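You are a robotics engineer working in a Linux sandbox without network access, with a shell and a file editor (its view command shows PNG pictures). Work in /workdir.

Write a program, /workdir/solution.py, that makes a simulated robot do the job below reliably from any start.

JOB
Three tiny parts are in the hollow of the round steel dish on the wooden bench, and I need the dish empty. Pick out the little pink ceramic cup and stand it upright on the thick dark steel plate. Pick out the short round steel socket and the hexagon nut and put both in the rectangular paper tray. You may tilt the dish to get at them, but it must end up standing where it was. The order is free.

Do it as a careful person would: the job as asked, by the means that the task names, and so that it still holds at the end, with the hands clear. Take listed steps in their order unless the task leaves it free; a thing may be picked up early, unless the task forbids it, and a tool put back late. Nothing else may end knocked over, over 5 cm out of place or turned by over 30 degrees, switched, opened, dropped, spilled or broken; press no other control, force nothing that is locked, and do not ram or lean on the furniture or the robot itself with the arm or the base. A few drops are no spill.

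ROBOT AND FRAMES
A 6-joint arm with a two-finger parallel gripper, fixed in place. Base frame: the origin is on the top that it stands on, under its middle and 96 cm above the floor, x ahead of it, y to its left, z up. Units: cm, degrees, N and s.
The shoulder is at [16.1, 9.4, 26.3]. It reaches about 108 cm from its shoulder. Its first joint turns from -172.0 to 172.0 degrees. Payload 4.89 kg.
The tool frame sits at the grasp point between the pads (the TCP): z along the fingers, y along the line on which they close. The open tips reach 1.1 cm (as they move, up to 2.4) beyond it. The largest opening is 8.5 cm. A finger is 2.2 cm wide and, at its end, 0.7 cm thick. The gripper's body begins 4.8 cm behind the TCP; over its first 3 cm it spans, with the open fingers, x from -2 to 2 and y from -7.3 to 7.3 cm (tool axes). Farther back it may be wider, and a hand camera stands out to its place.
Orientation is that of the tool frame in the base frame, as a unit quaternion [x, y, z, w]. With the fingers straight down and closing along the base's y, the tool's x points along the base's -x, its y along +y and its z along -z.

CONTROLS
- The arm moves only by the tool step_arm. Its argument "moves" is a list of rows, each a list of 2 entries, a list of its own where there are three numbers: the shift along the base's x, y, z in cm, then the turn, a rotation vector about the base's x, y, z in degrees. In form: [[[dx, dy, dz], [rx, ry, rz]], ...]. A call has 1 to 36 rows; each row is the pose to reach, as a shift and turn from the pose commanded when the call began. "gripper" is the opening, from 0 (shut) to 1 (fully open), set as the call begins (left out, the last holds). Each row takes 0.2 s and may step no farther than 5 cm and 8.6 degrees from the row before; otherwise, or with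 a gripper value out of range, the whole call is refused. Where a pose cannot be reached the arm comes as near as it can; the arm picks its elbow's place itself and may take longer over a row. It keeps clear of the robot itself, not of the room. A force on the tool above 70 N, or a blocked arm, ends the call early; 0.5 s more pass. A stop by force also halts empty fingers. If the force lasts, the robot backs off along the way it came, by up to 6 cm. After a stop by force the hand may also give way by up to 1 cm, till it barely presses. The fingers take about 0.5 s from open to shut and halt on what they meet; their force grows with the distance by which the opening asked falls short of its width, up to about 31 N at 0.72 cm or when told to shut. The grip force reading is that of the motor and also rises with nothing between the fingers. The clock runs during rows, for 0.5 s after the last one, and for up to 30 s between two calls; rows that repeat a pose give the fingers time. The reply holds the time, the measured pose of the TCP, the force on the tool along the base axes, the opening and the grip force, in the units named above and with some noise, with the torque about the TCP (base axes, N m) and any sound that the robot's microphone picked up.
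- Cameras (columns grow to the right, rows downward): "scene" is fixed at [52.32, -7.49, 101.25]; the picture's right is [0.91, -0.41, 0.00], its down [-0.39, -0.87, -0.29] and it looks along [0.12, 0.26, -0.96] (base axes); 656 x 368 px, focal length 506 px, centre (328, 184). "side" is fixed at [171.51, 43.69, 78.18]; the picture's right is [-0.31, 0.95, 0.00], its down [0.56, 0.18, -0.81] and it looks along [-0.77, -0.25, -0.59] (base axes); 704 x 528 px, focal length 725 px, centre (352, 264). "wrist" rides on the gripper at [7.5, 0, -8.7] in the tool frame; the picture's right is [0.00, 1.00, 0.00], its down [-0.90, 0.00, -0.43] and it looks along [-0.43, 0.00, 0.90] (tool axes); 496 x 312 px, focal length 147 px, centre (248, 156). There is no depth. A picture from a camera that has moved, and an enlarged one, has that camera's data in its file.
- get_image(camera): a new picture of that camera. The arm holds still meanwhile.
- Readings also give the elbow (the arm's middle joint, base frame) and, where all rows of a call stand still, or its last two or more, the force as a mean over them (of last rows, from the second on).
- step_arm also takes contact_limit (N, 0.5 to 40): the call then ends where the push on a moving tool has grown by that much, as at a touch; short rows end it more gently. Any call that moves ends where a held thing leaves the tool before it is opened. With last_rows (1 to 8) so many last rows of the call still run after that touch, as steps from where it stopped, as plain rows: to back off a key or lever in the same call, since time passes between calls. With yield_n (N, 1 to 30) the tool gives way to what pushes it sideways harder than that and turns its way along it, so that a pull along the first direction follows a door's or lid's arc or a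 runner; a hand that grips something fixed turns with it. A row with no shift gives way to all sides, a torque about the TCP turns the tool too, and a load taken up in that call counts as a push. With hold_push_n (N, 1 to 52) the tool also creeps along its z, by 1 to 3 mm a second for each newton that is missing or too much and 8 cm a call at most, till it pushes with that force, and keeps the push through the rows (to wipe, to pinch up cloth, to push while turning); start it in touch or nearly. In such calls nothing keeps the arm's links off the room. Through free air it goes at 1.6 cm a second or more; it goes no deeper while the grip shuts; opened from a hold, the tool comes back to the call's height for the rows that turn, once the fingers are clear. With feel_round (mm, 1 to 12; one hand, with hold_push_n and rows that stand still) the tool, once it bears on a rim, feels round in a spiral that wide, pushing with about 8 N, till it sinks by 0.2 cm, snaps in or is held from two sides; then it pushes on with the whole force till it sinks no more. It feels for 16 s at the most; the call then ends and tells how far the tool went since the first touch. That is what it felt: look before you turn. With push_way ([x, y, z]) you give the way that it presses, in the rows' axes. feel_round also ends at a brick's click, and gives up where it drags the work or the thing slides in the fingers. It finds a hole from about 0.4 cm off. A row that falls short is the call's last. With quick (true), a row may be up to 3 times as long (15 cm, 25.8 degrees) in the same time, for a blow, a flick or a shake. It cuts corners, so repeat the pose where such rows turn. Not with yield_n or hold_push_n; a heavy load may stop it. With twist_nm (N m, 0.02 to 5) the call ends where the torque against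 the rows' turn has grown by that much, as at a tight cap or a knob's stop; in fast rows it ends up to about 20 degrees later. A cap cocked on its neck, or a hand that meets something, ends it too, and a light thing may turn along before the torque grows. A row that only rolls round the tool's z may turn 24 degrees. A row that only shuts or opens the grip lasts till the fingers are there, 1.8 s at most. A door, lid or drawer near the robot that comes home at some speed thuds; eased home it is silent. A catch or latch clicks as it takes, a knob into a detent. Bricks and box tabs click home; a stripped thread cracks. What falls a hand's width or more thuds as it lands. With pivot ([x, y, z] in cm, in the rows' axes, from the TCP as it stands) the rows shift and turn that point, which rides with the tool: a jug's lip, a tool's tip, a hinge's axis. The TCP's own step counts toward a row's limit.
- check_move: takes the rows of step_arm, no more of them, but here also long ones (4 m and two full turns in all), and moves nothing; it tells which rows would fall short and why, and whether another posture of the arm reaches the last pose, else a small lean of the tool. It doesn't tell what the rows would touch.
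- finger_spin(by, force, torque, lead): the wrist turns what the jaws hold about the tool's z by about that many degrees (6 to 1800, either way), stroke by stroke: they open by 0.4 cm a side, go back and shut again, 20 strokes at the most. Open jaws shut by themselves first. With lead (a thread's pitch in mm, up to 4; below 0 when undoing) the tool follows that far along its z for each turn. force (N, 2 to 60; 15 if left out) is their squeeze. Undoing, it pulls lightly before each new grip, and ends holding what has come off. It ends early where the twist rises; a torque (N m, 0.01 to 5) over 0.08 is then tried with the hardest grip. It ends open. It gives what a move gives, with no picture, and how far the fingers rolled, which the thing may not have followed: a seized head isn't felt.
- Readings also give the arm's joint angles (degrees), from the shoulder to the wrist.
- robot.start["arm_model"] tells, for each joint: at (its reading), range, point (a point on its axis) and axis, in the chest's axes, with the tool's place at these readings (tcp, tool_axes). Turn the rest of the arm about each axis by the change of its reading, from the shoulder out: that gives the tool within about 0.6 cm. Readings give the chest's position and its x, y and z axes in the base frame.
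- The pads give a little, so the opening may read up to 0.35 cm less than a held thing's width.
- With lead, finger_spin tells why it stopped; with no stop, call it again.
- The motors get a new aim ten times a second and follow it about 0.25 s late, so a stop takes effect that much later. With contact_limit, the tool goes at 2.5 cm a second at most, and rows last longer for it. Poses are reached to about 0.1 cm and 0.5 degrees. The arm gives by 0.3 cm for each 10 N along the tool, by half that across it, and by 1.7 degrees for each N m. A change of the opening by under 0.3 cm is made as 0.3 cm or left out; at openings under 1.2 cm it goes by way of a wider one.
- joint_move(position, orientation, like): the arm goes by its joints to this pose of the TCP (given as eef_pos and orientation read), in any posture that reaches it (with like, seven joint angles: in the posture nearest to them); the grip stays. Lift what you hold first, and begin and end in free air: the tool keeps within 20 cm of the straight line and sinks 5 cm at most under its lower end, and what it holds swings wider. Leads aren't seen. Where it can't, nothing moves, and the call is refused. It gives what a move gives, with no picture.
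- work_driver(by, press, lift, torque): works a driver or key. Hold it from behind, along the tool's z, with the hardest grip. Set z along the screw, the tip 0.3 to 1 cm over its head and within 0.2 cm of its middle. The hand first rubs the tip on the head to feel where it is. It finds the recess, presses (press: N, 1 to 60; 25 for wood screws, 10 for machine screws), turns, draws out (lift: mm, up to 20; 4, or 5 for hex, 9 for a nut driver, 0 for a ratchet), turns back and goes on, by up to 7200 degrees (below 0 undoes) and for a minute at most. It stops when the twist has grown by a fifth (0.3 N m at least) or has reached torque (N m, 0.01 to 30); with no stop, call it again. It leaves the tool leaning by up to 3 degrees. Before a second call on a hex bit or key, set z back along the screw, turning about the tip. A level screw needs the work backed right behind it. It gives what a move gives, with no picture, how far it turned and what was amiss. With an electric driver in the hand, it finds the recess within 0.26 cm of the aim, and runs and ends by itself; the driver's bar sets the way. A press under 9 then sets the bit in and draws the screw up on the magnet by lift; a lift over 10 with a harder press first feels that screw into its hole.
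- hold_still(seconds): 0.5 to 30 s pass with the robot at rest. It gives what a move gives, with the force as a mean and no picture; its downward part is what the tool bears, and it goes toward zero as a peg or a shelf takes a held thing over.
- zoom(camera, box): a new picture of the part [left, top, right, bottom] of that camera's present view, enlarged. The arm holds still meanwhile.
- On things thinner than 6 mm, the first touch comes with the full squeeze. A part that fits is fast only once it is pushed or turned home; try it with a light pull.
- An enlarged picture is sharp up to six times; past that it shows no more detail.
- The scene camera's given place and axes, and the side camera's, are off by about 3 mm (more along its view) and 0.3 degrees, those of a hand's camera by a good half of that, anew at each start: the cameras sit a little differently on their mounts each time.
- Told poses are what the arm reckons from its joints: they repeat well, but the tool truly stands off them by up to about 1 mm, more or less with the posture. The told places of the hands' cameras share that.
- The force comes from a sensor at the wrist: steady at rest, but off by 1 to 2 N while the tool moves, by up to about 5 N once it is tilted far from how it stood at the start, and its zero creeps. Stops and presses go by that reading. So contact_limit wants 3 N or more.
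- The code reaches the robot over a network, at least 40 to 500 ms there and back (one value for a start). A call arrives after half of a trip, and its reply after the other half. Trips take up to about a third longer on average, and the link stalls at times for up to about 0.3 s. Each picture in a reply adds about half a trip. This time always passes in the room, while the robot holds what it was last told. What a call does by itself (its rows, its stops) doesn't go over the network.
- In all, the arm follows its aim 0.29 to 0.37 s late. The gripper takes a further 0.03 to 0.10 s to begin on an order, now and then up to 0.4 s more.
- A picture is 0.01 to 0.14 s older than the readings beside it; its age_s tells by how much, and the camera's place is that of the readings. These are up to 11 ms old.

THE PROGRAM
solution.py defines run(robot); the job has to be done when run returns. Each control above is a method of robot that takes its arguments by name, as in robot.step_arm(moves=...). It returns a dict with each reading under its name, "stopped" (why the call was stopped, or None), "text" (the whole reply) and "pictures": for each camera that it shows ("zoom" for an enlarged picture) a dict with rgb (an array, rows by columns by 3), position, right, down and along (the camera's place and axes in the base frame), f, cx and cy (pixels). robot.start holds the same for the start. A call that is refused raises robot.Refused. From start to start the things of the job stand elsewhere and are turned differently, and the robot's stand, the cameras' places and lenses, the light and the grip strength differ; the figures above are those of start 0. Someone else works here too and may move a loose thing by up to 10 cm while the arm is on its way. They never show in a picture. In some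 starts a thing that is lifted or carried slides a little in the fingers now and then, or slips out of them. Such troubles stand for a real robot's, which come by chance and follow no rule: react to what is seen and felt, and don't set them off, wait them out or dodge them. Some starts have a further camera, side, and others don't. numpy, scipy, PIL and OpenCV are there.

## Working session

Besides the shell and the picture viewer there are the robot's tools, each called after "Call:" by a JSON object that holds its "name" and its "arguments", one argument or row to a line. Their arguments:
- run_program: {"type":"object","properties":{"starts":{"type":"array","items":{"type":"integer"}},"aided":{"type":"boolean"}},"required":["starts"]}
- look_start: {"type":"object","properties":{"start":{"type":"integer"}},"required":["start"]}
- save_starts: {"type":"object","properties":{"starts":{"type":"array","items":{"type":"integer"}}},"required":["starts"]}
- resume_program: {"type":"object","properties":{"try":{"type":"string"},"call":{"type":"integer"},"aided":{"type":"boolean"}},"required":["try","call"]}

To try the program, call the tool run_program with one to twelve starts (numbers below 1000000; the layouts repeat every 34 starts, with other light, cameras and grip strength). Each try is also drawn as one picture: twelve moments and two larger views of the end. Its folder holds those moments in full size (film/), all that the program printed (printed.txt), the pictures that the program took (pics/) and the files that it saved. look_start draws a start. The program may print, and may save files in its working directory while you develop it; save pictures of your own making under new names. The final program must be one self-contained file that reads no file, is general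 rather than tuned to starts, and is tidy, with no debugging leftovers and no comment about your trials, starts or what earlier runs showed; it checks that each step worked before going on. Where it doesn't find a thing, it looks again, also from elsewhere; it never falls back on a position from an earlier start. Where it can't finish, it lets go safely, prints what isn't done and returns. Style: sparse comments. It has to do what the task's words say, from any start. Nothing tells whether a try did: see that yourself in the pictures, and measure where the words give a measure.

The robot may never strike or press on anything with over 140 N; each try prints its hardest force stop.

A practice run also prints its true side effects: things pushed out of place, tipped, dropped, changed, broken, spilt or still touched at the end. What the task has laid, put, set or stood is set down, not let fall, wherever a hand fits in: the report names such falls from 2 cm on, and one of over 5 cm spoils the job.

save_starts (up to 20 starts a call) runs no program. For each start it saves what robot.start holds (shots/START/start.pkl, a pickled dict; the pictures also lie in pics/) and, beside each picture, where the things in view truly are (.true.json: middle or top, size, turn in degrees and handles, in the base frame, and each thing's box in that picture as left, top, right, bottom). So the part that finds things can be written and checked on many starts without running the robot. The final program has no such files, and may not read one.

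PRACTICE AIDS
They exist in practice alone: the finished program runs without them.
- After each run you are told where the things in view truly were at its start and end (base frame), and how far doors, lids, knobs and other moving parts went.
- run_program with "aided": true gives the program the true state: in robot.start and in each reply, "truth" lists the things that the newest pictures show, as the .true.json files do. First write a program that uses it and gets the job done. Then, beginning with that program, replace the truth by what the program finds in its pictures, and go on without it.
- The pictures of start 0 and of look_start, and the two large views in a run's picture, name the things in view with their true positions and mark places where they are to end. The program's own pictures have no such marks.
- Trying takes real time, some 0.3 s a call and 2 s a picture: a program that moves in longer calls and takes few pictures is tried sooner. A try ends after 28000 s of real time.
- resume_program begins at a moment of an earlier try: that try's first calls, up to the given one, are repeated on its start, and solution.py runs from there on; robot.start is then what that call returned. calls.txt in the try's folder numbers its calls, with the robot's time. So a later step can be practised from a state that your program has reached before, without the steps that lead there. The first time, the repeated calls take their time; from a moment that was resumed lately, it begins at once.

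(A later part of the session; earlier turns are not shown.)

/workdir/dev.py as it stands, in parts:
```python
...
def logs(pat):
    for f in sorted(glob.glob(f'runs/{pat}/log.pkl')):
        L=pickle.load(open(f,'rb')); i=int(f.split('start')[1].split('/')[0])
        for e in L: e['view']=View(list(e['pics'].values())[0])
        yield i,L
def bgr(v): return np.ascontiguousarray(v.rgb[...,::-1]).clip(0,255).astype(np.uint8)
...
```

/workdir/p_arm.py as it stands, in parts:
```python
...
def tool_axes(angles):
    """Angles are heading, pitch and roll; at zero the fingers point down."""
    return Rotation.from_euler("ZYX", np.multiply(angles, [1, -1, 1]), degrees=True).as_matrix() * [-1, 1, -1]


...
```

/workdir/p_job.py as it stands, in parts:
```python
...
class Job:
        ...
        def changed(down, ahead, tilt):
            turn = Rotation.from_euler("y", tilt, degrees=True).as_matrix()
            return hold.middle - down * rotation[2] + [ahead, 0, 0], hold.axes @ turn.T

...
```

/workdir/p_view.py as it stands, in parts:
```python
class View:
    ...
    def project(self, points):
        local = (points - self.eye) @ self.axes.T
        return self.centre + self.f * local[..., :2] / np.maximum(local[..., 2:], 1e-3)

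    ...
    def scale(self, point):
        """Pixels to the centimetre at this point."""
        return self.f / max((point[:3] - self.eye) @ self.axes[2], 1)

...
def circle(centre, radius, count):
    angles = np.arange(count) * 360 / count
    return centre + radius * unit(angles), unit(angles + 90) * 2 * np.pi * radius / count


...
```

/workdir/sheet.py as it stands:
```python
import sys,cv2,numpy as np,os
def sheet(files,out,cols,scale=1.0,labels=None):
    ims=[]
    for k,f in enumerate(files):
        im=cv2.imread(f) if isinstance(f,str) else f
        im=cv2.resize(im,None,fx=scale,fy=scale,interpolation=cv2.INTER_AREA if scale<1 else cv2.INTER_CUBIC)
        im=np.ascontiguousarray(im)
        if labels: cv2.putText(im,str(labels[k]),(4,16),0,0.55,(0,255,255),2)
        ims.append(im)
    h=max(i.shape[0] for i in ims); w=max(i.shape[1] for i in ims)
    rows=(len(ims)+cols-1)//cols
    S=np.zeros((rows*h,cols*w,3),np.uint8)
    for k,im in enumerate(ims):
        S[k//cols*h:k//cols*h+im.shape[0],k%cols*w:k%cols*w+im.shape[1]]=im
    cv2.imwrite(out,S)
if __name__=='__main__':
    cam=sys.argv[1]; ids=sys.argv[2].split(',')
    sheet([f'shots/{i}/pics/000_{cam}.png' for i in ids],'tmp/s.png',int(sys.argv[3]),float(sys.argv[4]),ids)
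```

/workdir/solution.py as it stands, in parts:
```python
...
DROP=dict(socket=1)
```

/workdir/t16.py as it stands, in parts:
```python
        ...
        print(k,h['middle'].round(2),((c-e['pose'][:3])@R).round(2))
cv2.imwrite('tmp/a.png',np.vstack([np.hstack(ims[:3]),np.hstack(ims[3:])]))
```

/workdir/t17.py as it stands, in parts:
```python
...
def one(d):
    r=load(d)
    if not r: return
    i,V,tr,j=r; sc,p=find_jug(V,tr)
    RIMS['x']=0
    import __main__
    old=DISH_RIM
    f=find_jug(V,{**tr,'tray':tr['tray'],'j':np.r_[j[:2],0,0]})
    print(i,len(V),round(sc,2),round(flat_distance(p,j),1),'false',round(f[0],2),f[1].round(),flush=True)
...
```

```bash
cd /workdir && cat > tr.sh <<'E'
#!/bin/bash
# tr.sh run N : condensed trace after first DROP/slip
grep -A${3:-400} -m1 "${4:-DROP}" runs/$1/trace.txt | grep -v "look\|> best\|> track\|approach  \[\|let_go\|candidates\|pic [0-9]" | sed 's/stopped in row \([0-9]*\): the force on the tool changed.*po /TOUCH\1 /; s/  */ /g' | cut -c1-190 | head -${2:-40}
E
chmod +x tr.sh; ./tr.sh 018_start132 62; echo; ./tr.sh 018_start115 14; grep -n "scan\|candidates \['socket" runs/018_start115/trace.txt | grep -v "look" | sed 's/  */ /g' | cut -c1-260 | sed -n 3,30p
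```

```text
DROP socket 8 13
MOVED paper tray [23.7, -19.1, 2.5] -> [23.9, -18.4, 2.5] tilt 0 in put/approach tcp [23.12, -22.1, 10.54]
SLIDE socket put/approach [-0.1 -0.03 1.35] [-3.57 1.17 9.31] at [23.5, -24.5, 0.8] tilt 90 w 0.0
68 117.8 put/approach [23.12, -22.1, 10.54] [-102. -8. -2.] [-0.6, -1.4, -0.7] 0.0 dropped [-3.57 1.17 9.31] 90
 > inspect ['tray'] {} 2.5s
 > scan ['socket'] {'socket': 'socket(0.42 [ 23.1 -24.6 0.07] y99 L)'} 6.7s
104 161.2 pick/grip [17.04, -31.15, 15.86] [-55. 10. 0.] [-0.3, 0.6, 0.1] 3.37 
 > approach ['socket'] None 0.0s
105 162.7 pick/grip [17.04, -31.15, 15.86] [-55. 10. 0.] [0.1, 0.4, -0.2] 2.65 
 > approach ['socket'] None 0.0s
106 164.2 pick/grip [17.04, -31.15, 15.85] [-55. 10. 0.] [-0.4, 0.8, -0.1] 3.76 
 > approach ['socket'] None 0.0s
 > scan ['socket'] {} 11.7s
 > inspect ['tray'] {} 4.4s
 > inspect ['dish'] {'nut': 'nut(0.41 [ 16.91 -36.49 1.47] y-3 U)'} 3.3s
 > inspect ['plate'] {'cup': 'cup(0.54 [ 32.3 -63.7 1.27] y0 U)'} 5.9s
 > scan ['socket'] {'socket': 'socket(0.39 [ 23.1 -24.59 0.07] y99 L)'} 5.6s
185 268.3 pick/grip [17.27, -30.88, 15.8] [-54. 10. 0.] [0.8, 0.4, 0.2] 3.28 
 > approach ['socket'] None 0.0s
186 269.8 pick/grip [17.27, -30.88, 15.8] [-54. 10. 0.] [0.7, 0.1, 0.2] 2.59 
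188 272.4 pick/approach [23.14, -25.22, 10.57] [-81. -0. 0.] [-0.4, -0.6, -0.2] 2.59 
 > approach ['socket'] [23.2, -25.18, 2.73, 278.95, 0.0, 0.0] 0.0s
189 274.9 pick [23.17, -25.14, 7.36] [-81. 0. -0.] [0.0, -0.2, -0.3] 2.59 stopped in row 6: the force on the tool changed by as much as was asked; the commanded pos 
 > inspect ['dish'] {'nut': 'nut(0.43 [ 16.9 -36.46 1.47] y4 U)'} 2.7s
199 289.4 pick/grip [17.32, -43.07, 14.38] [-70. -0. -0.] [0.3, 0.7, 0.0] 3.37 
201 292.5 pick/approach [16.95, -36.48, 10.61] [-36. -0. 0.] [-0.3, 0.0, 0.6] 3.37 
 > approach ['nut'] [16.9, -36.46, 4.06, 324.31, 0.0, 0.0] 0.3s
202 295.3 pick [16.87, -36.43, 6.19] [-36. -0. 0.] [-1.0, -0.3, 0.7] 3.37 
 > fit_part nut(0.39 [ 16.86 -36.45 1.47] y-2 U) 0.1s
204 297.8 pick [16.87, -36.47, 4.06] [-36. -0. 0.] [0.1, 0.5, 0.1] 3.37 
 > fit_part nut(0.38 [ 16.84 -36.44 1.47] y2 U) 0.1s
206 299.8 pick/grip [16.87, -36.47, 4.06] [-36. -0. 0.] [-0.2, 0.6, 0.3] 1.64 
207 302.2 pick/rise [16.89, -36.49, 10.56] [-36. -0. 0.] [-0.4, 0.0, -0.5] 1.64 [-0.1 0.06 2.26] 0
 > measure_hold . 0.0s
209 306.8 put/approach [24.23, -17.28, 10.58] [-104. -17. -4.] [-0.6, -0.1, -1.1] 1.64 [-0.09 -0.02 2.25] 17
 > measure_hold . 0.0s
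211 311.0 put/set_down [24.28, -17.18, 5.29] [-104. -17. -4.] [-0.4, 0.5, 0.0] 1.64 [-0.08 0.04 2.26] 17
212 314.3 put/set_down [24.16, -17.25, 3.21] [-104. -17. -4.] [-0.2, -0.1, -0.1] 1.64 TOUCH13 [-0.13 -0.03 2.27] 16
213 315.6 put/set_down [24.17, -17.21, 3.31] [-104. -17. -4.] [-0.8, 0.2, -1.2] 1.64 [-0.17 -0.04 2.26] 16
214 317.2 put/set_down/grip [24.17, -17.22, 3.3] [-104. -17. -4.] [-0.5, 0.0, -0.9] 2.72 [-0.15 -0.04 2.57] 0
215 319.6 put/set_down/rise [24.19, -17.2, 10.63] [-104. -17. -4.] [0.1, 0.0, -0.9] 2.75 
216 321.4 put/set_down/grip [24.19, -17.21, 10.62] [-104. -17. -4.] [0.4, 0.4, -0.6] 8.51 
 > inspect ['tray'] {'nut': 'nut(0.54 [ 24.1 -16.55 0.47] y-11 U)'} 3.3s
 > scan ['socket'] {} 5.5s
 > inspect ['tray'] {'nut': 'nut(0.48 [ 24.11 -16.56 0.47] y27 U)'} 4.6s
 > inspect ['dish'] {} 2.3s
 > inspect ['plate'] {'cup': 'cup(0.57 [ 32.3 -63.67 1.27] y0 U)'} 6.2s
 > scan ['socket'] {'socket': 'socket(0.40 [ 23.12 -24.57 0.07] y99 L)'} 5.6s
281 407.9 pick/grip [17.19, -30.85, 15.77] [-54. 10. -0.] [0.1, 0.8, 0.4] 3.31 
 > approach ['socket'] None 0.0s
282 409.4 pick/grip [17.19, -30.85, 15.76] [-54. 10. -0.] [-0.1, 0.7, 0.4] 2.65 
284 412.0 pick/approach [23.18, -25.19, 10.6] [-81. -0. 0.] [-0.4, 0.0, -0.3] 2.65 
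 > approach ['socket'] [23.22, -25.17, 2.73, 279.1, 0.0, 0.0] 0.0s
285 414.5 pick [23.21, -25.17, 7.32] [-81. -0. 0.] [-0.7, 0.7, -0.5] 2.65 stopped in row 6: the force on the tool changed by as much as was asked; the commanded pos 
 > scan ['socket'] {} 11.5s
 > inspect ['tray'] {'nut': 'nut(0.56 [ 24.14 -16.51 0.47] y-9 U)'} 4.7s
 > inspect ['dish'] {} 3.0s
 > inspect ['plate'] {'cup': 'cup(0.57 [ 32.3 -63.7 1.27] y0 U)', 'socket': 'socket(0.26 [ 32.74 -62.04 1.27] y159 L)'} 6.8s
343 497.9 pick/grip [27.67, -67.52, 19.41] [-69. 0. -0.] [-0.8, 0.7, -0.2] 3.28 
 > approach ['socket'] None 0.0s
344 499.4 pick/grip [27.67, -67.52, 19.41] [-69. 0. -0.] [-1.2, 0.3, 0.0] 2.56 
 > approach ['socket'] None 0.0s

DROP socket 14 18
SLIDE socket put/approach [-0.12 0.02 1.32] [-7.59 0.41 9.72] at [61.4, 15.4, -7.1] tilt 90 w 0.0
68 138.3 put/approach [54.96, 11.23, 2.56] [30. 0. -0.] [0.3, 0.7, -0.2] 0.0 dropped [-7.59 0.41 9.72] 90
 > inspect ['tray'] {} 2.6s
 > scan ['socket'] {} 5.6s
 > inspect ['dish'] {'nut': 'nut(0.40 [79.52 17.01 -6.55] y28 U)'} 2.8s
 > scan ['socket'] {} 7.9s
 > inspect ['plate'] {'cup': 'cup(0.51 [93.43 27.09 -6.75] y0 U)'} 7.8s
 > scan ['socket'] {'socket': 'socket(0.27 [91.53 33.62 -7.95] y98 L)'} 9.2s
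 > scan ['socket'] {'socket': 'socket(0.26 [91.59 34.04 -7.95] y8 L)'} 9.0s
 > inspect ['dish'] {'nut': 'nut(0.38 [79.53 17.02 -6.55] y31 U)'} 2.7s
205 353.1 pick/grip [85.9, 17.11, 6.31] [15. 0. -0.] [-0.1, 0.8, 0.1] 3.28 
207 357.3 pick/approach [79.58, 17.02, 2.57] [61. 0. -0.] [0.6, 0.2, 0.3] 3.28 
 > approach ['nut'] [79.53, 17.02, -3.96, 61.28, 0.0, 0.0] 0.5s
130: > candidates ['socket'] ['socket(0.10 [49.52 14.63 -7.55] y36 U)', 'socket(0.05 [54.9 17.41 -7.55] y9 U)', 'socket(0.13 [49.99 14.98 -7.55] y40 L)', 'socket(0.12 [54.13 6.17 -7.55] y32 L)'] 0.7s
141: > candidates ['socket'] ['socket(0.15 [52. 31.81 -7.95] y26 U)', 'socket(0.14 [61.53 10.01 -7.95] y49 U)', 'socket(0.24 [62.03 10.58 -7.95] y102 L)', 'socket(0.28 [52.07 32.17 -7.95] y79 L)'] 0.9s
151: > candidates ['socket'] ['socket(0.10 [51.86 31.57 -7.95] y-4 U)', 'socket(0.07 [53.47 30.94 -7.95] y4 U)', 'socket(0.14 [51.53 31.65 -7.95] y88 L)', 'socket(0.08 [54. 31.37 -7.95] y-18 L)'] 0.7s
161: > candidates ['socket'] ['socket(0.08 [61.41 10.1 -7.95] y38 U)', 'socket(0.07 [61.48 12.84 -7.95] y8 U)', 'socket(0.15 [61.16 10.67 -7.95] y119 L)', 'socket(0.12 [61.3 13.34 -7.95] y111 L)'] 0.6s
162: > scan ['socket'] {} 5.6s
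173: > candidates ['socket'] ['socket(0.13 [79.49 17.11 -6.55] y42 U)', 'socket(0.07 [81.22 18.26 -6.55] y13 U)', 'socket(0.14 [79.29 16.37 -6.55] y75 L)', 'socket(0.15 [79.48 17.91 -6.55] y94 L)'] 1.0s
185: > candidates ['socket'] ['socket(0.14 [61.49 10. -7.95] y46 U)', 'socket(0.14 [51.73 30.4 -7.95] y29 U)', 'socket(0.26 [62.05 10.57 -7.95] y103 L)', 'socket(0.21 [56.85 18.63 -7.95] y138 L)'] 1.4s
195: > candidates ['socket'] ['socket(0.06 [61.97 9.11 -7.95] y23 U)', 'socket(0.08 [60.98 13.81 -7.95] y-52 U)', 'socket(0.13 [61.41 10.47 -7.95] y123 L)', 'socket(0.10 [59.56 13.52 -7.95] y121 L)'] 1.1s
205: > candidates ['socket'] ['socket(0.10 [59.84 16.17 -7.95] y-2 U)', 'socket(0.05 [57.68 16.23 -7.95] y43 U)', 'socket(0.11 [57.95 16.83 -7.95] y121 L)', 'socket(0.13 [56.86 18.08 -7.95] y119 L)'] 1.0s
206: > scan ['socket'] {} 7.9s
217: > candidates ['socket'] ['socket(0.11 [93.73 25.35 -6.75] y10 U)', 'socket(0.09 [91.66 27.33 -6.75] y15 U)', 'socket(0.24 [92.21 28.81 -6.75] y21 L)', 'socket(0.20 [93.6 20.85 -6.75] y8 L)'] 1.6s
229: > candidates ['socket'] ['socket(0.24 [76. 31.9 -7.95] y50 U)', 'socket(0.17 [87.93 31.96 -7.95] y16 U)', 'socket(0.22 [75.42 32.17 -7.95] y136 L)', 'socket(0.27 [88.35 32.34 -7.95] y43 L)'] 2.4s
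239: > candidates ['socket'] ['socket(0.14 [75.95 31.99 -7.95] y37 U)', 'socket(0.04 [75.55 31.03 -7.95] y-18 U)', 'socket(0.10 [75.91 32.47 -7.95] y90 L)', 'socket(0.10 [75.27 31.89 -7.95] y-18 L)'] 1.1s
249: > candidates ['socket'] ['socket(0.14 [87.96 32.15 -7.95] y4 U)', 'socket(0.09 [90.76 34.4 -7.95] y14 U)', 'socket(0.27 [91.53 33.62 -7.95] y98 L)', 'socket(0.15 [88.46 32.04 -7.95] y-4 L)'] 1.0s
250: > scan ['socket'] {'socket': 'socket(0.27 [91.53 33.62 -7.95] y98 L)'} 9.2s
260: > candidates ['socket'] ['socket(0.26 [87.95 31.93 -7.95] y-3 U)', 'socket(0.11 [81.56 36.14 -7.95] y-1 U)', 'socket(0.24 [88.35 32.38 -7.95] y51 L)', 'socket(0.40 [93.48 20.5 -7.95] y94 L)'] 1.7s
270: > candidates ['socket'] ['socket(0.09 [93. 19.62 -7.95] y34 U)', 'socket(0.06 [93.16 20.98 -7.95] y13 U)', 'socket(0.21 [93.21 20.16 -7.95] y98 L)', 'socket(0.05 [91.81 24.13 -7.95] y58 L)'] 1.0s
280: > candidates ['socket'] ['socket(0.11 [87.96 32.03 -7.95] y12 U)', 'socket(0.09 [91.15 34.33 -7.95] y-17 U)', 'socket(0.15 [88.41 32.13 -7.95] y1 L)', 'socket(0.26 [91.59 34.04 -7.95] y8 L)'] 0.9s
281: > scan ['socket'] {'socket': 'socket(0.26 [91.59 34.04 -7.95] y8 L)'} 9.0s
367: > candidates ['socket'] ['socket(0.11 [93.72 25.36 -6.75] y11 U)', 'socket(0.09 [91.67 27.32 -6.75] y0 U)', 'socket(0.24 [92.22 28.82 -6.75] y21 L)', 'socket(0.24 [92.22 28.82 -6.75] y20 L)'] 1.3s
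374: > candidates ['socket'] ['socket(0.14 [92.16 28.23 -6.75] y17 U)', 'socket(0.10 [90.86 32.57 -6.75] y11 U)', 'socket(0.28 [92.04 28.86 -6.75] y142 L)', 'socket(0.22 [91.76 32.7 -6.75] y8 L)'] 2.2s
396: > candidates ['socket'] ['socket(0.11 [93.73 25.36 -6.75] y13 U)', 'socket(0.09 [92.48 28.67 -6.75] y30 U)', 'socket(0.23 [92.21 28.78 -6.75] y21 L)', 'socket(0.19 [92.12 29.59 -6.75] y4 L)'] 1.6s
403: > candidates ['socket'] ['socket(0.14 [92.16 28.23 -6.75] y17 U)', 'socket(0.09 [92. 25.38 -6.75] y34 U)', 'socket(0.28 [92.05 28.89 -6.75] y142 L)', 'socket(0.19 [91.59 33.17 -6.75] y5 L)'] 2.2s
429: > candidates ['socket'] ['socket(0.11 [93.72 25.33 -6.75] y13 U)', 'socket(0.08 [91.67 27.38 -6.75] y35 U)', 'socket(0.24 [92.22 28.77 -6.75] y21 L)', 'socket(0.20 [93.58 20.81 -6.75] y9 L)'] 1.4s
436: > candidates ['socket'] ['socket(0.14 [92.15 28.2 -6.75] y6 U)', 'socket(0.11 [93.72 25.33 -6.75] y12 U)', 'socket(0.27 [92.05 28.86 -6.75] y143 L)', 'socket(0.20 [93.58 20.81 -6.75] y9 L)'] 1.5s
460: > candidates ['socket'] ['socket(0.06 [85.39 21.09 -6.55] y23 U)', 'socket(0.06 [82.9 23.53 -6.55] y23 U)', 'socket(0.15 [85.47 22.26 -6.55] y127 L)', 'socket(0.11 [82.78 20.39 -6.55] y40 L)'] 0.7s
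```

```bash
cd /workdir && cat > t19.py <<'E'
from dev import *
import sys
def show(pat,tagpart,n,name='socket',skip=0):
  ims=[]
  for i,L in logs(pat):
    for k,e in enumerate(L):
        if tagpart in e['tag'] and 'scene' not in e['pics']:
            if skip: skip-=1; continue
            v=e['view']; v.eye+=tool_axes(e['pose'][3:])@e['err']; c=np.array(e['truth'][name]['centre']); im=bgr(v); p=v.project(c).astype(int)
            cv2.circle(im,tuple(map(int,p)),int(2.2*v.scale(c)),(0,255,0),1); cv2.putText(im,str(k),(5,20),0,.6,(0,255,255),2); ims.append(im)
            if len(ims)==n: return ims
  return ims
if __name__=='__main__':
  ims=show('018_start115','scan',3)+show('018_start115','scan',3,skip=6)+show('018_start132','scan',3,skip=3)
  cv2.imwrite('tmp/a.png',np.vstack([np.hstack(ims[k:k+3]) for k in range(0,len(ims),3)]))
E
python t19.py
```

```text
(no output)
```

View /workdir/tmp/a.png

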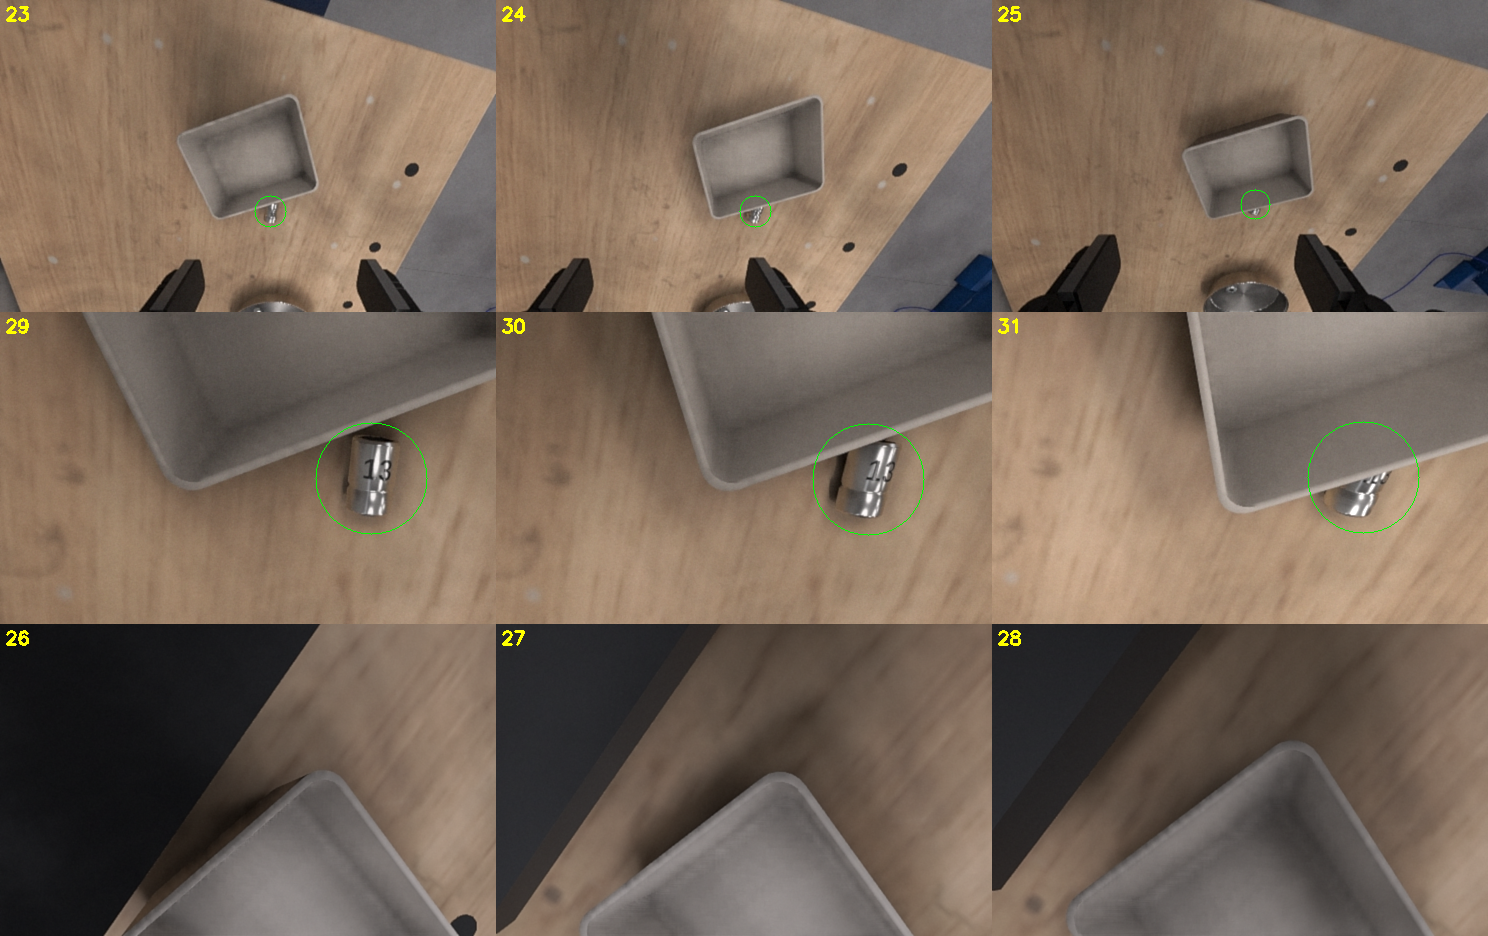

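```bash
cd /workdir && cat mk.sh && wc -l p_*.py t_spy.py && cat p_arm.py p_view.py
```

```text
#!/bin/bash
cd /workdir
cat p_arm.py p_view.py p_find.py p_part.py p_job.py > solution.py
[ "$1" = spy ] && { cat t_spy.py; echo "DROP=dict($2)"; } >> solution.py
python -c "import ast;ast.parse(open('solution.py').read())" && wc -l solution.py
  169 p_arm.py
  138 p_find.py
  575 p_job.py
  105 p_part.py
  116 p_view.py
   67 t_spy.py
 1170 total
import itertools
from contextlib import suppress
from dataclasses import dataclass
from functools import cache, cached_property

import cv2
import numpy as np
from scipy import ndimage, optimize
from scipy.spatial.transform import Rotation

UP = np.array([0.0, 0.0, 1.0])
FULL_OPEN = 8.5
TIP = 2.4
LENS = np.array([7.5, 0.0, -8.7])
# Joint, distance along its axis, radius.
JOINT_BALLS = [(2, -1, 6.5), (2, 15, 6.5), (3, 2.8, 4.5), (4, 0, 6.5), (5, -10, 6.5)]


class Trouble(Exception):
    """A step that did not work."""


class Unreachable(Trouble):
    """The arm has no way to a place."""


def wrap(angle, period=360):
    return (angle + period / 2) % period - period / 2


def unit(angle):
    a = np.radians(angle)
    return np.stack([np.cos(a), np.sin(a), 0 * a], -1)


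def bearing(v):
    return np.degrees(np.arctan2(v[1], v[0]))


def flat_distance(a, b):
    return np.hypot(a[0] - b[0], a[1] - b[1])


def tool_axes(angles):
    """Angles are heading, pitch and roll; at zero the fingers point down."""
    return Rotation.from_euler("ZYX", np.multiply(angles, [1, -1, 1]), degrees=True).as_matrix() * [-1, 1, -1]


def raised(pose, z):
    return np.r_[pose[:2], z, pose[3:]]


class Arm:
    """Kinematics and moves. A pose is x, y, z, heading, pitch, roll."""

    def __init__(self, robot):
        self.robot, self.state = robot, robot.start
        model, chest = robot.start["arm_model"], np.array(robot.start["chest position"])
        self.used = np.linalg.norm(model["axis"], axis=1) > 0.5
        self.at, self.limits, self.axes = (np.array(model[k])[self.used] for k in ("at", "range", "axis"))
        self.points = np.array(model["point"])[self.used] + chest
        self.tcp, self.tool = model["tcp"] + chest, np.array(model["tool_axes"]).T
        self.hub = self.points[0] * [1, 1, 0]

    @property
    def rotation(self):
        return Rotation.from_quat(self.state["orientation"]).as_matrix()

    @property
    def pose(self):
        angles = Rotation.from_matrix(self.rotation * [-1, 1, -1]).as_euler("ZYX", degrees=True)
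        return np.r_[self.state["eef_pos"], angles * [1, -1, 1]]

    @property
    def width(self):
        return self.state["grip_width"]

    @property
    def blocked(self):
        return "blocked" in self.state["text"] or "leant on" in self.state["text"]

    def azimuth(self, point):
        return bearing(point[:2] - self.hub[:2])

    def forward(self, joints):
        turn, shift, points, axes = np.eye(3), np.zeros(3), [], []
        steps = Rotation.from_rotvec(self.axes * (joints - self.at)[:, None], degrees=True).as_matrix()
        for point, axis, step in zip(self.points, self.axes, steps):
            points.append(turn @ point + shift)
            axes.append(turn @ axis)
            shift, turn = shift + turn @ (point - step @ point), turn @ step
        return turn @ self.tcp + shift, turn @ self.tool, np.array(points), np.array(axes)

    def links(self, pose):
        """Balls (centre, radius) round the joints at this pose, elbow up; None if it is out of reach."""
        base, goal = self.azimuth(pose) - 12, tool_axes(pose[3:])
        joints = np.array([base, 30, 90, 120, 90, wrap(base - pose[3])])
        for _ in range(25):
            tcp, tool, points, axes = self.forward(joints)
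            error = np.r_[pose[:3] - tcp, 30 * Rotation.from_matrix(goal @ tool.T).as_rotvec()]
            if np.linalg.norm(error) < 0.03:
                if not (14 < joints[2] < 156.5 and abs(joints[5]) < 165):
                    return None
                return [(points[k] + along * axes[k], radius) for k, along, radius in JOINT_BALLS]
            jacobian = np.r_[np.cross(axes, tcp - points).T, 30 * axes.T]
            step = np.linalg.solve(jacobian.T @ jacobian + 2 * np.eye(6), jacobian.T @ error)
            joints = np.clip(joints + np.degrees(step * min(1, 0.5 / abs(step).max())), *self.limits.T)
        return None

    def path(self, start, end, stride):
        """Poses along an arc round the first joint, eased at both ends."""
        a, b = (np.array([flat_distance(p, self.hub), self.azimuth(p), p[2],
                          wrap(p[3] - self.azimuth(p) + 12) - 12, p[4], p[5]]) for p in (start, end))
        d = b - a
        length = np.linalg.norm([d[0], np.radians(d[1]) * max(a[0], b[0]), d[2]])
        turn = np.linalg.norm([d[1] + d[3], d[4], d[5]])
        count = int(np.ceil(1.25 * max(length / stride, turn / 7, 0.1)))
        u = np.arange(1, count + 1) / count
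        steps = a + d * (u - 0.04 * np.sin(2 * np.pi * u))[:, None]
        return [np.r_[self.hub + r * unit(az) + z * UP, az + h, p, q] for r, az, z, h, p, q in steps]

    def rows(self, poses):
        here, back = self.pose[:3], self.rotation.T
        return [[(p[:3] - here).tolist(), Rotation.from_matrix(tool_axes(p[3:]) @ back).as_rotvec(degrees=True).tolist()]
                for p in poses]

    def can_pass(self, *poses):
        route = [p for a, b in zip((self.pose,) + poses, poses) for p in self.path(a, b, 12)]
        picks = np.unique(np.linspace(0, len(route) - 1, 36).round().astype(int))
        try:
            return "fall short" not in self.robot.check_move(moves=self.rows([route[k] for k in picks]))["text"]
        except self.robot.Refused:
            return False

    def move(self, pose, stride=3.5, **options):
        """True if the move ran to its end."""
        route = self.path(self.pose, pose, stride)
        for k in range(0, len(route), 28):
            rows = self.rows(route[k:k + 28])
            self.state = self.robot.step_arm(moves=rows + rows[-1:], **options)
            if self.state["stopped"]:
                return False
            if "out of reach" in self.state["text"]:
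                self.rest()
                return False
        return True

    def rest(self, **options):
        self.state = self.robot.step_arm(moves=[[[0, 0, 0], [0, 0, 0]]] * 2, **options)

    def grip(self, width):
        self.rest(gripper=float(np.clip(width / FULL_OPEN, 0, 1)))


@cache
def hand_points(width):
    """Points on the outline of the hand at this opening, in the tool frame."""
    a = width / 2
    back = np.sqrt(5.7 ** 2 - (a - 0.5) ** 2) - 5.7
    knuckle, outer = np.array([a + 3.4, -2.7 + back]), np.array([6.4 + 0.11 * width, -7.3])
    slabs = [(1.1, a + y, z + back) for y in (0, 0.7) for z in (2.3, 1.2, 0, -1.4)]
    slabs += [(0.75, a + 1.4, z + back) for z in (1.75, 0.6, -0.8)]
    slabs += [(1.4, a + 1.6, -1.9 + back), (0.7, a + 3.0, -2.1 + back), (1.8, a + 1.3, -4), (2, 2, -4.8), (2, 4, -8)]
    slabs += [(0.8, *(knuckle + k * (outer - knuckle))) for k in (0, 0.25, 0.5, 0.75, 1)]
    points = [(i * x, j * y, z) for x, y, z in slabs for i in (-1, 0, 1) for j in (-1, 1)]
    points += [(x, y, z) for x, z in ((-5.5, -8.3), (-5.5, -12), (6.4, -9.4), (8.6, -8.4), (9.9, -10.7))
               for y in (-2, 0, 2)]
    points += [(*(r * unit(k)[:2]), z) for r, z in ((3.9, -10), (3.9, -15), (4.6, -21)) for k in range(0, 360, 45)]
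    return np.array(points)


class View:
    """A picture with its camera."""

    def __init__(self, picture):
        self.rgb = np.asarray(picture["rgb"], np.float32)
        self.eye = np.array(picture["position"], float)
        self.axes = np.array([picture[k] for k in ("right", "down", "along")], float)
        self.f, self.centre = float(picture["f"]), np.array([picture["cx"], picture["cy"]]) - 0.5
        self.size = np.array(self.rgb.shape[1::-1])
        self.fields = {}

    def project(self, points):
        local = (points - self.eye) @ self.axes.T
        return self.centre + self.f * local[..., :2] / np.maximum(local[..., 2:], 1e-3)

    def cast(self, pixels, z):
        rays = (np.asarray(pixels) - self.centre) / self.f @ self.axes[:2] + self.axes[2]
        return self.eye + rays * (z - self.eye[2]) / np.minimum(rays[..., 2:], -1e-3)

    def scale(self, point):
        """Pixels to the centimetre at this point."""
        return self.f / max((point[:3] - self.eye) @ self.axes[2], 1)

    def shows(self, points):
        pixels = self.project(points)
        return ((pixels >= 0) & (pixels <= self.size - 1)).all(-1)

    def read(self, image, points, outside=0):
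        return sample(image, self.project(points), outside)

    @cached_property
    def tint(self):
        """Log brightness, warmth (red over blue) and rosiness (red and blue over green)."""
        r, g, b = np.log(cv2.GaussianBlur(self.rgb, (0, 0), 0.7) + 12).transpose(2, 0, 1)
        return np.dstack([(r + g + b) / 3, r - b, 0.6 * r + 0.4 * b - g])

    @cached_property
    def wood_tint(self):
        tint = self.tint.reshape(-1, 3)
        warm = tint[(tint[:, 1] > 0.2) & (tint[:, 0] > 4.2) & (tint[:, 2] < 0.15)]
        if len(warm) < 50:
            return np.array([5.0, 0.4, 0.03])
        return np.median(warm[warm[:, 1] > 0.7 * np.percentile(warm[:, 1], 90)], axis=0)

    @cached_property
    def wood(self):
        """From 0 for grey, dark or coloured things to 1 for the bench top."""
        light, warmth, rose = (self.tint - self.wood_tint).transpose(2, 0, 1)
        cues = [(warmth + 0.24) / 0.14, (light + 1.0) / 0.3, (0.2 - rose) / 0.08]
        return np.clip(np.min(cues, axis=0), 0, 1).astype(np.float32)

    @cached_property
    def pink(self):
        return np.clip((self.tint[..., 2] - 0.06) / 0.08, 0, 1)

    def edges(self, blur):
        """Sharp edges as doubled angles, blurred by so many pixels."""
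        blur = 0 if blur < 0.6 else 2 ** (round(2 * np.log2(blur)) / 2)
        if 0 not in self.fields:
            image = self.tint * np.float32([1, 1.5, 2.5])
            gx, gy = (cv2.Sobel(image, cv2.CV_32F, k, 1 - k) / 8 for k in (1, 0))
            energy = (gx * gx + gy * gy).sum(2)
            floor = 6 * np.percentile(energy, 30) + 1e-4
            field = np.dstack([(gx * gx - gy * gy).sum(2), (2 * gx * gy).sum(2)])
            self.fields[0] = field / (energy + 0.6 * cv2.GaussianBlur(energy, (0, 0), 3) + floor)[..., None]
        if blur not in self.fields:
            self.fields[blur] = cv2.GaussianBlur(self.fields[0], (0, 0), blur)
        return self.fields[blur]

    def support(self, outline, blur):
        """How well edges of the picture follow outlines, given as points and strokes."""
        points, strokes = outline
        pixels = self.project(points)
        dx, dy = np.moveaxis(self.project(points + 0.01 * strokes) - pixels, -1, 0)
        field = sample(self.edges(blur * self.scale(points.reshape(-1, 3).mean(0))), pixels)
        length = np.hypot(dx, dy) + 1e-9
        return ((field[..., 0] * (dy * dy - dx * dx) - field[..., 1] * 2 * dx * dy) / length).sum(-1) / length.sum(-1)


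def sample(image, pixels, outside=0):
    count = pixels.size // 2
    table = np.zeros((count // 256 + 1, 256, 2), np.float32)
    table.reshape(-1, 2)[:count] = np.clip(pixels, -9, 9999).reshape(-1, 2)
    values = cv2.remap(image, table, None, cv2.INTER_LINEAR, borderValue=(outside,) * 3)
    return values.reshape(256 * len(table), -1)[:count].reshape(pixels.shape[:-1] + image.shape[2:])


def grid(centre, half, step):
    x, y = (np.arange(-h, h + step / 2, step) for h in np.broadcast_to(half, 2))
    return centre + np.stack(np.broadcast_arrays(x[None], y[:, None], 0.0), -1)


def joined(outlines):
    return tuple(np.concatenate(column, -2) for column in zip(*outlines))


def circle(centre, radius, count):
    angles = np.arange(count) * 360 / count
    return centre + radius * unit(angles), unit(angles + 90) * 2 * np.pi * radius / count


def line(a, b, count):
    stroke = np.subtract(b, a) / count
    points = np.linspace(a + stroke / 2, b - stroke / 2, count, axis=-2)
    return points, np.broadcast_to(stroke[..., None, :], points.shape)


def rectangle(centre, yaw, half, corner):
    sides = []
    for k in range(4):
        middle = centre + half[k % 2] * unit(yaw + 90 * k)
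        reach = (half[1 - k % 2] - corner) * unit(yaw + 90 * k + 90)
        sides.append(line(middle - reach, middle + reach, int(6 * half[1 - k % 2])))
    return joined(sides)
```

```bash
cd /workdir && cat p_find.py p_part.py
```

```text
DISH_FLOOR, DISH_RIM = (6.2, 1.4), (7.38, 4.2)
PLATE_HALF, PLATE_TOP = (8.0, 4.5), 1.2
TRAY_HALF, TRAY_TOP, TRAY_FLOOR = (6.5, 5.0), 5.0, 0.4
JUG_FOOT, JUG_RIM = (4.6, 0.0), (5.9, 14.5)
RIMS = {"dish": DISH_RIM[1], "plate": PLATE_TOP, "tray": TRAY_TOP}


def holder_outline(kind, place):
    """A place is x, y, the height of the bench and the turn."""
    foot, yaw = place[:3], place[3]
    if kind == "dish":
        return joined(circle(foot + z * UP, r, 80) for r, z in (DISH_FLOOR, DISH_RIM))
    if kind == "plate":
        return rectangle(foot + PLATE_TOP * UP, yaw, PLATE_HALF, 0.1)
    return rectangle(foot + TRAY_TOP * UP, yaw, np.subtract(TRAY_HALF, 0.1), 1.0)


def beyond(kind, points, place):
    """How far points lie outside a holder's rim, seen from above."""
    d = points - place[:3]
    if kind == "dish":
        return np.hypot(d[..., 0], d[..., 1]) - DISH_RIM[0]
    half = PLATE_HALF if kind == "plate" else TRAY_HALF
    return np.maximum(abs(d @ unit(place[3])) - half[0], abs(d @ unit(place[3] + 90)) - half[1])


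def best(fits):
    return max(fits, key=lambda fit: fit[0])


def climb(score, start, steps):
    """A nearby maximum of score over the entries whose step is not zero."""
    free = np.diag(steps)[np.flatnonzero(steps)]
    simplex = np.r_[np.zeros((1, len(free))), np.eye(len(free))]
    top = optimize.minimize(lambda u: -score(start + u @ free), simplex[0], method="Nelder-Mead",
                            options=dict(initial_simplex=simplex, xatol=0.04, fatol=1e-3, maxfev=150))
    return -top.fun, start + top.x @ free


def peaks(scores, count, spacing):
    tops = np.flatnonzero(scores == ndimage.maximum_filter(scores, spacing))
    return [np.unravel_index(k, scores.shape) for k in tops[np.argsort(-scores.flat[tops])[:count]]]


def fit_holder(kind, views, place, free_height=False, blurs=(0.5, 0.2, 0.06)):
    for blur in blurs:
        steps = (blur + 0.05) * np.array([1, 1, 3 * free_height, 8 * (kind != "dish")])
        score, place = climb(lambda p: np.mean([v.support(holder_outline(kind, p), blur) for v in views]),
                             place, steps)
    return score, place


def find_holder(kind, views, centre, half, heights, taken=None):
    """The best match as (score, place): the edges of its rim, with wood round it and none inside."""
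    patch, guesses = grid(np.zeros(3), 10.4, 0.4), []
    for z in heights:
        cells = grid(np.r_[centre[:2], z + RIMS[kind]], half + 10, 0.4)
        wood = np.mean([v.read(v.wood, cells, 0.5) for v in views], axis=0)
        edges = [np.mean([v.support((cells[..., None, :], unit(a)), 0.3) for v in views], axis=0) for a in (0, 45)]
        free = np.all([beyond(other, cells, place) > 2 for other, place in (taken or {}).items()], axis=0)
        for yaw in [0] if kind == "dish" else range(0, 180, 6):
            out = beyond(kind, patch, np.array([0, 0, 0, yaw]))
            rim, facing = np.exp(-(out / 0.3) ** 2), np.arctan2(*np.gradient(out))
            follows = sum(cv2.filter2D(edge, -1, -wave(2 * facing) * rim / rim.sum())
                          for edge, wave in zip(edges, (np.cos, np.sin)))
            ring, inside = abs(out - 1) < 0.7, abs(out + 1.3) < 1
            apart = 0.6 + 0.4 * cv2.filter2D(wood, -1, ring / ring.sum() - inside / inside.sum())
            match = follows * apart * free
            guesses += [(match[k], apart[k], np.r_[cells[k][:2], z, yaw]) for k in peaks(match, 4, 25)]
    fits, tried = [], []
    for _, apart, place in sorted(guesses, key=lambda g: -g[0]):
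        if len(tried) < 4 and all(flat_distance(place, p) > 5 for p in tried):
            tried.append(place)
            score, place = fit_holder(kind, views, place, len(heights) > 1)
            fits.append((score * apart, place))
    return best(fits)


def find_bench(views, z, centre):
    """Its four sides as (outward direction, offset), and those that may have the wall behind them."""
    cells = grid(np.r_[centre[:2], z], 80, 0.4)
    tops, borders, holes = [], [], []
    for view in views:
        seen = ndimage.binary_erosion(view.shows(cells), iterations=2)
        wood, light = view.read(view.wood, cells) > 0.5, view.read(view.tint, cells, 9)[..., 0]
        labels, count = ndimage.label(ndimage.binary_opening(wood, iterations=3))
        if count:
            top = ndimage.binary_fill_holes(labels == 1 + np.bincount(labels.flat)[1:].argmax())
            tops.append(cells[top])
            borders.append(cells[top & seen & ~ndimage.binary_erosion(top)])
        dots = (light == ndimage.minimum_filter(light, 9)) & (light < view.wood_tint[0] - 0.7)
        holes += [p for p in cells[dots] if view.read(view.wood, circle(p, 1.6, 12)[0], 0.8).min() > 0.5]
    top, border = np.concatenate(tops), np.concatenate(borders)
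    yaw = max(np.arange(0, 180, 0.25), key=lambda a: (np.histogram(border @ unit(a), 500, (-200, 200))[0] ** 2).sum())
    sides = []
    for n in unit(yaw + np.arange(0, 360, 90)):
        outermost, edge = np.percentile(top @ n, 99.9), border @ n
        edge = edge[abs(edge - outermost) < 2.5]
        sides.append((n, np.percentile(edge, 35) if len(edge) > 40 else outermost))
    # The dog holes run along the front edge.
    counts = [sum(offset - hole @ n < 11 for hole in holes) for n, offset in sides]
    front = int(np.argmax(counts))
    return sides, [sides[front - 2]] if counts[front] >= 2 else sides


def lens_error(view, tcp, rotation):
    """How far the wrist camera sits from its told place, by the outline of the open fingers."""
    corners = np.array([[1.1, 4.95, 0.3], [1.1, 4.95, 1.1], [1.1, 4.25, 1.1], [-1.1, 4.25, 1.1], [-1.1, 4.25, -2.4]])
    points, strokes = joined(line(a * [1, side, 1], b * [1, side, 1], 10)
                             for side in (-1, 1) for a, b in zip(corners, corners[1:]))
    error = np.zeros(3)
    for blur in (0.3, 0.12, 0.04):
        score, error = climb(lambda e: view.support((tcp + (points - e) @ rotation.T, strokes @ rotation.T), blur),
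                             error, np.full(3, blur))
    return score, error


def find_jug(views, holders):
    """The clear jug shows as wood that is a little darker and greener inside its outline than outside."""
    feet, spokes = grid(holders["dish"][:3], 50, 0.8).reshape(-1, 3), unit(np.arange(0, 360, 12))
    feet = feet[np.all([beyond(kind, feet, place) > 4 for kind, place in holders.items()], axis=0), None]
    stands = {}
    for view in views:
        facing = ((view.eye - feet) * (spokes - 0.09 * UP)).sum(-1, keepdims=True) > JUG_FOOT[0]
        outline = feet + np.where(facing, *(r * spokes + z * UP for r, z in (JUG_FOOT, JUG_RIM)))
        shade = np.dstack([cv2.GaussianBlur(view.tint @ np.float32([1, 0, 5]), (0, 0), 0.8), view.wood])
        inner, outer = (view.read(shade, outline + side * spokes) for side in (-0.9, 0.9))
        on_wood = np.minimum(inner[..., 1], outer[..., 1]) > 0.7
        contrast = np.clip((outer - inner)[..., 0] / 0.15, -1, 1) * on_wood
        terms = np.mean([contrast, on_wood], axis=-1) * on_wood.mean(-1)
        # Of the pictures from one stand, only the one that shows most of a place counts.
        earlier = stands.get(tuple(view.eye.round()), terms)
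        stands[tuple(view.eye.round())] = np.where(terms[1] > earlier[1], terms, earlier)
    evidence, weight = sum(stands.values())
    scores = evidence / (weight + 0.6)
    return scores.max(), feet[scores.argmax(), 0]


# Profiles as (distance from the middle, radius), and the radius of the bore.
SHAPES = {"cup": ([(-2.3, 0.87), (0.35, 0.87), (2.3, 0.6)], 0.34),
          "socket": ([(-1.35, 0.9), (1.35, 0.9)], 0.63),
          "nut": ([(-0.33, 0.85), (0.33, 0.85)], 0.42)}


@dataclass
class Part:
    """Yaw is the way a lying part's top points, or the way a flat of a standing part faces."""
    kind: str
    foot: np.ndarray
    yaw: float
    lying: bool
    score: float = 0.0

    @property
    def rise(self):
        end, radius = SHAPES[self.kind][0][0]
        return radius if self.lying else -end

    @property
    def belief(self):
        """Straight edges of other things look more like a lying part than like a standing one."""
        return self.score * (1 if not self.lying else 0.65 if self.kind == "nut" else 0.87)

    @property
    def middle(self):
        return self.foot + self.rise * UP

    @property
    def axes(self):
        ahead, left = unit(self.yaw), unit(self.yaw + 90)
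        return np.array([-UP, left, ahead] if self.lying else [ahead, left, UP])

    def distance(self, points):
        """From its side to these points, seen from above."""
        d = (points - self.foot) * [1, 1, 0]
        reach = self.lying * max(SHAPES[self.kind][0][-1][0] - 0.5, 0)
        d = d - np.clip(d @ unit(self.yaw), -reach, reach)[..., None] * unit(self.yaw)
        return np.linalg.norm(d, axis=-1) - 0.95


def ring(radius, axes, hexagon):
    """Spokes, normals and strokes of a circle or a hexagon round the third axis."""
    angles = np.arange(7.5, 360, 15)
    facing = np.round(angles / 60) * 60 if hexagon else angles
    spokes = radius * unit(angles) / np.cos(np.radians(angles - facing))[:, None]
    return spokes @ axes, unit(facing) @ axes, radius * np.radians(15) * unit(facing + 90) @ axes


def part_outline(kind, middle, axes, eye):
    (profile, bore), pieces = SHAPES[kind], []
    for height, radius in (profile[0], profile[-1]):
        centre = middle[..., None, :] + height * axes[2]
        end_seen = height * (eye - centre) @ axes[2] > 0
        spokes, normals, strokes = ring(radius, axes, kind == "nut")
        seen = end_seen | (((eye - centre - spokes) * normals).sum(-1) > 0)
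        pieces.append((centre + spokes, strokes * seen[..., None]))
        if end_seen.any():
            spokes, _, strokes = ring(bore, axes, kind == "socket")
            pieces.append((centre + spokes, strokes * end_seen[..., None]))
    side = np.cross(eye - middle, axes[2])
    side /= np.linalg.norm(side, axis=-1, keepdims=True) + 1e-9
    for sign in () if kind == "nut" else (-1, 1):
        corners = [middle + height * axes[2] + sign * radius * side for height, radius in profile]
        pieces += [line(a, b, 7) for a, b in zip(corners, corners[1:])]
    return joined(pieces)


def likeness(views, kind, middle, axes, blur):
    """How well a part of this kind would explain the views, by its edges and its colour."""
    scores = []
    for view in views:
        body = middle[..., None, :] + np.linspace(-0.7, 0.7, 5)[:, None] * SHAPES[kind][0][0][0] * axes[2]
        pink = view.read(view.pink, body).mean(-1)
        edges = view.support(part_outline(kind, middle, axes, view.eye), blur)
        scores.append(edges * (pink if kind == "cup" else 1 - 0.7 * pink))
    best_two = np.sort(scores, axis=0)[-2:]
    return 0.75 * best_two[0] + 0.25 * best_two[-1]


def fit_part(views, part, blurs=(0.12, 0.04)):
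    def moved(place, score=0.0):
        return Part(part.kind, place[:3], place[3], part.lying, score)

    place = np.r_[part.foot, part.yaw]
    for blur in blurs:
        steps = (blur + 0.03) * np.array([1, 1, 0, 100 * (part.lying or part.kind != "cup")])
        score, place = climb(lambda p: likeness(views, part.kind, moved(p).middle, moved(p).axes, blur), place, steps)
    return moved(place, score)


def candidates(views, kind, feet):
    """The best fits of one kind of part, standing and lying, at any of these points."""
    found, turns = [], ([0], range(0, 360, 20)) if kind == "cup" else ([0, 20, 40], range(0, 180, 20))
    for lying, yaws in zip((False, True), turns) if len(feet) else ():
        trials = [Part(kind, feet, yaw, lying) for yaw in yaws]
        scores = np.array([likeness(views, kind, t.middle, t.axes, 0.16) for t in trials])
        for _ in range(2):
            turn, k = np.unravel_index(scores.argmax(), scores.shape)
            found.append(fit_part(views, Part(kind, feet[k], yaws[turn], lying)))
            scores[:, np.linalg.norm(feet - feet[k], axis=1) < 1.5] = -1
    return found
```

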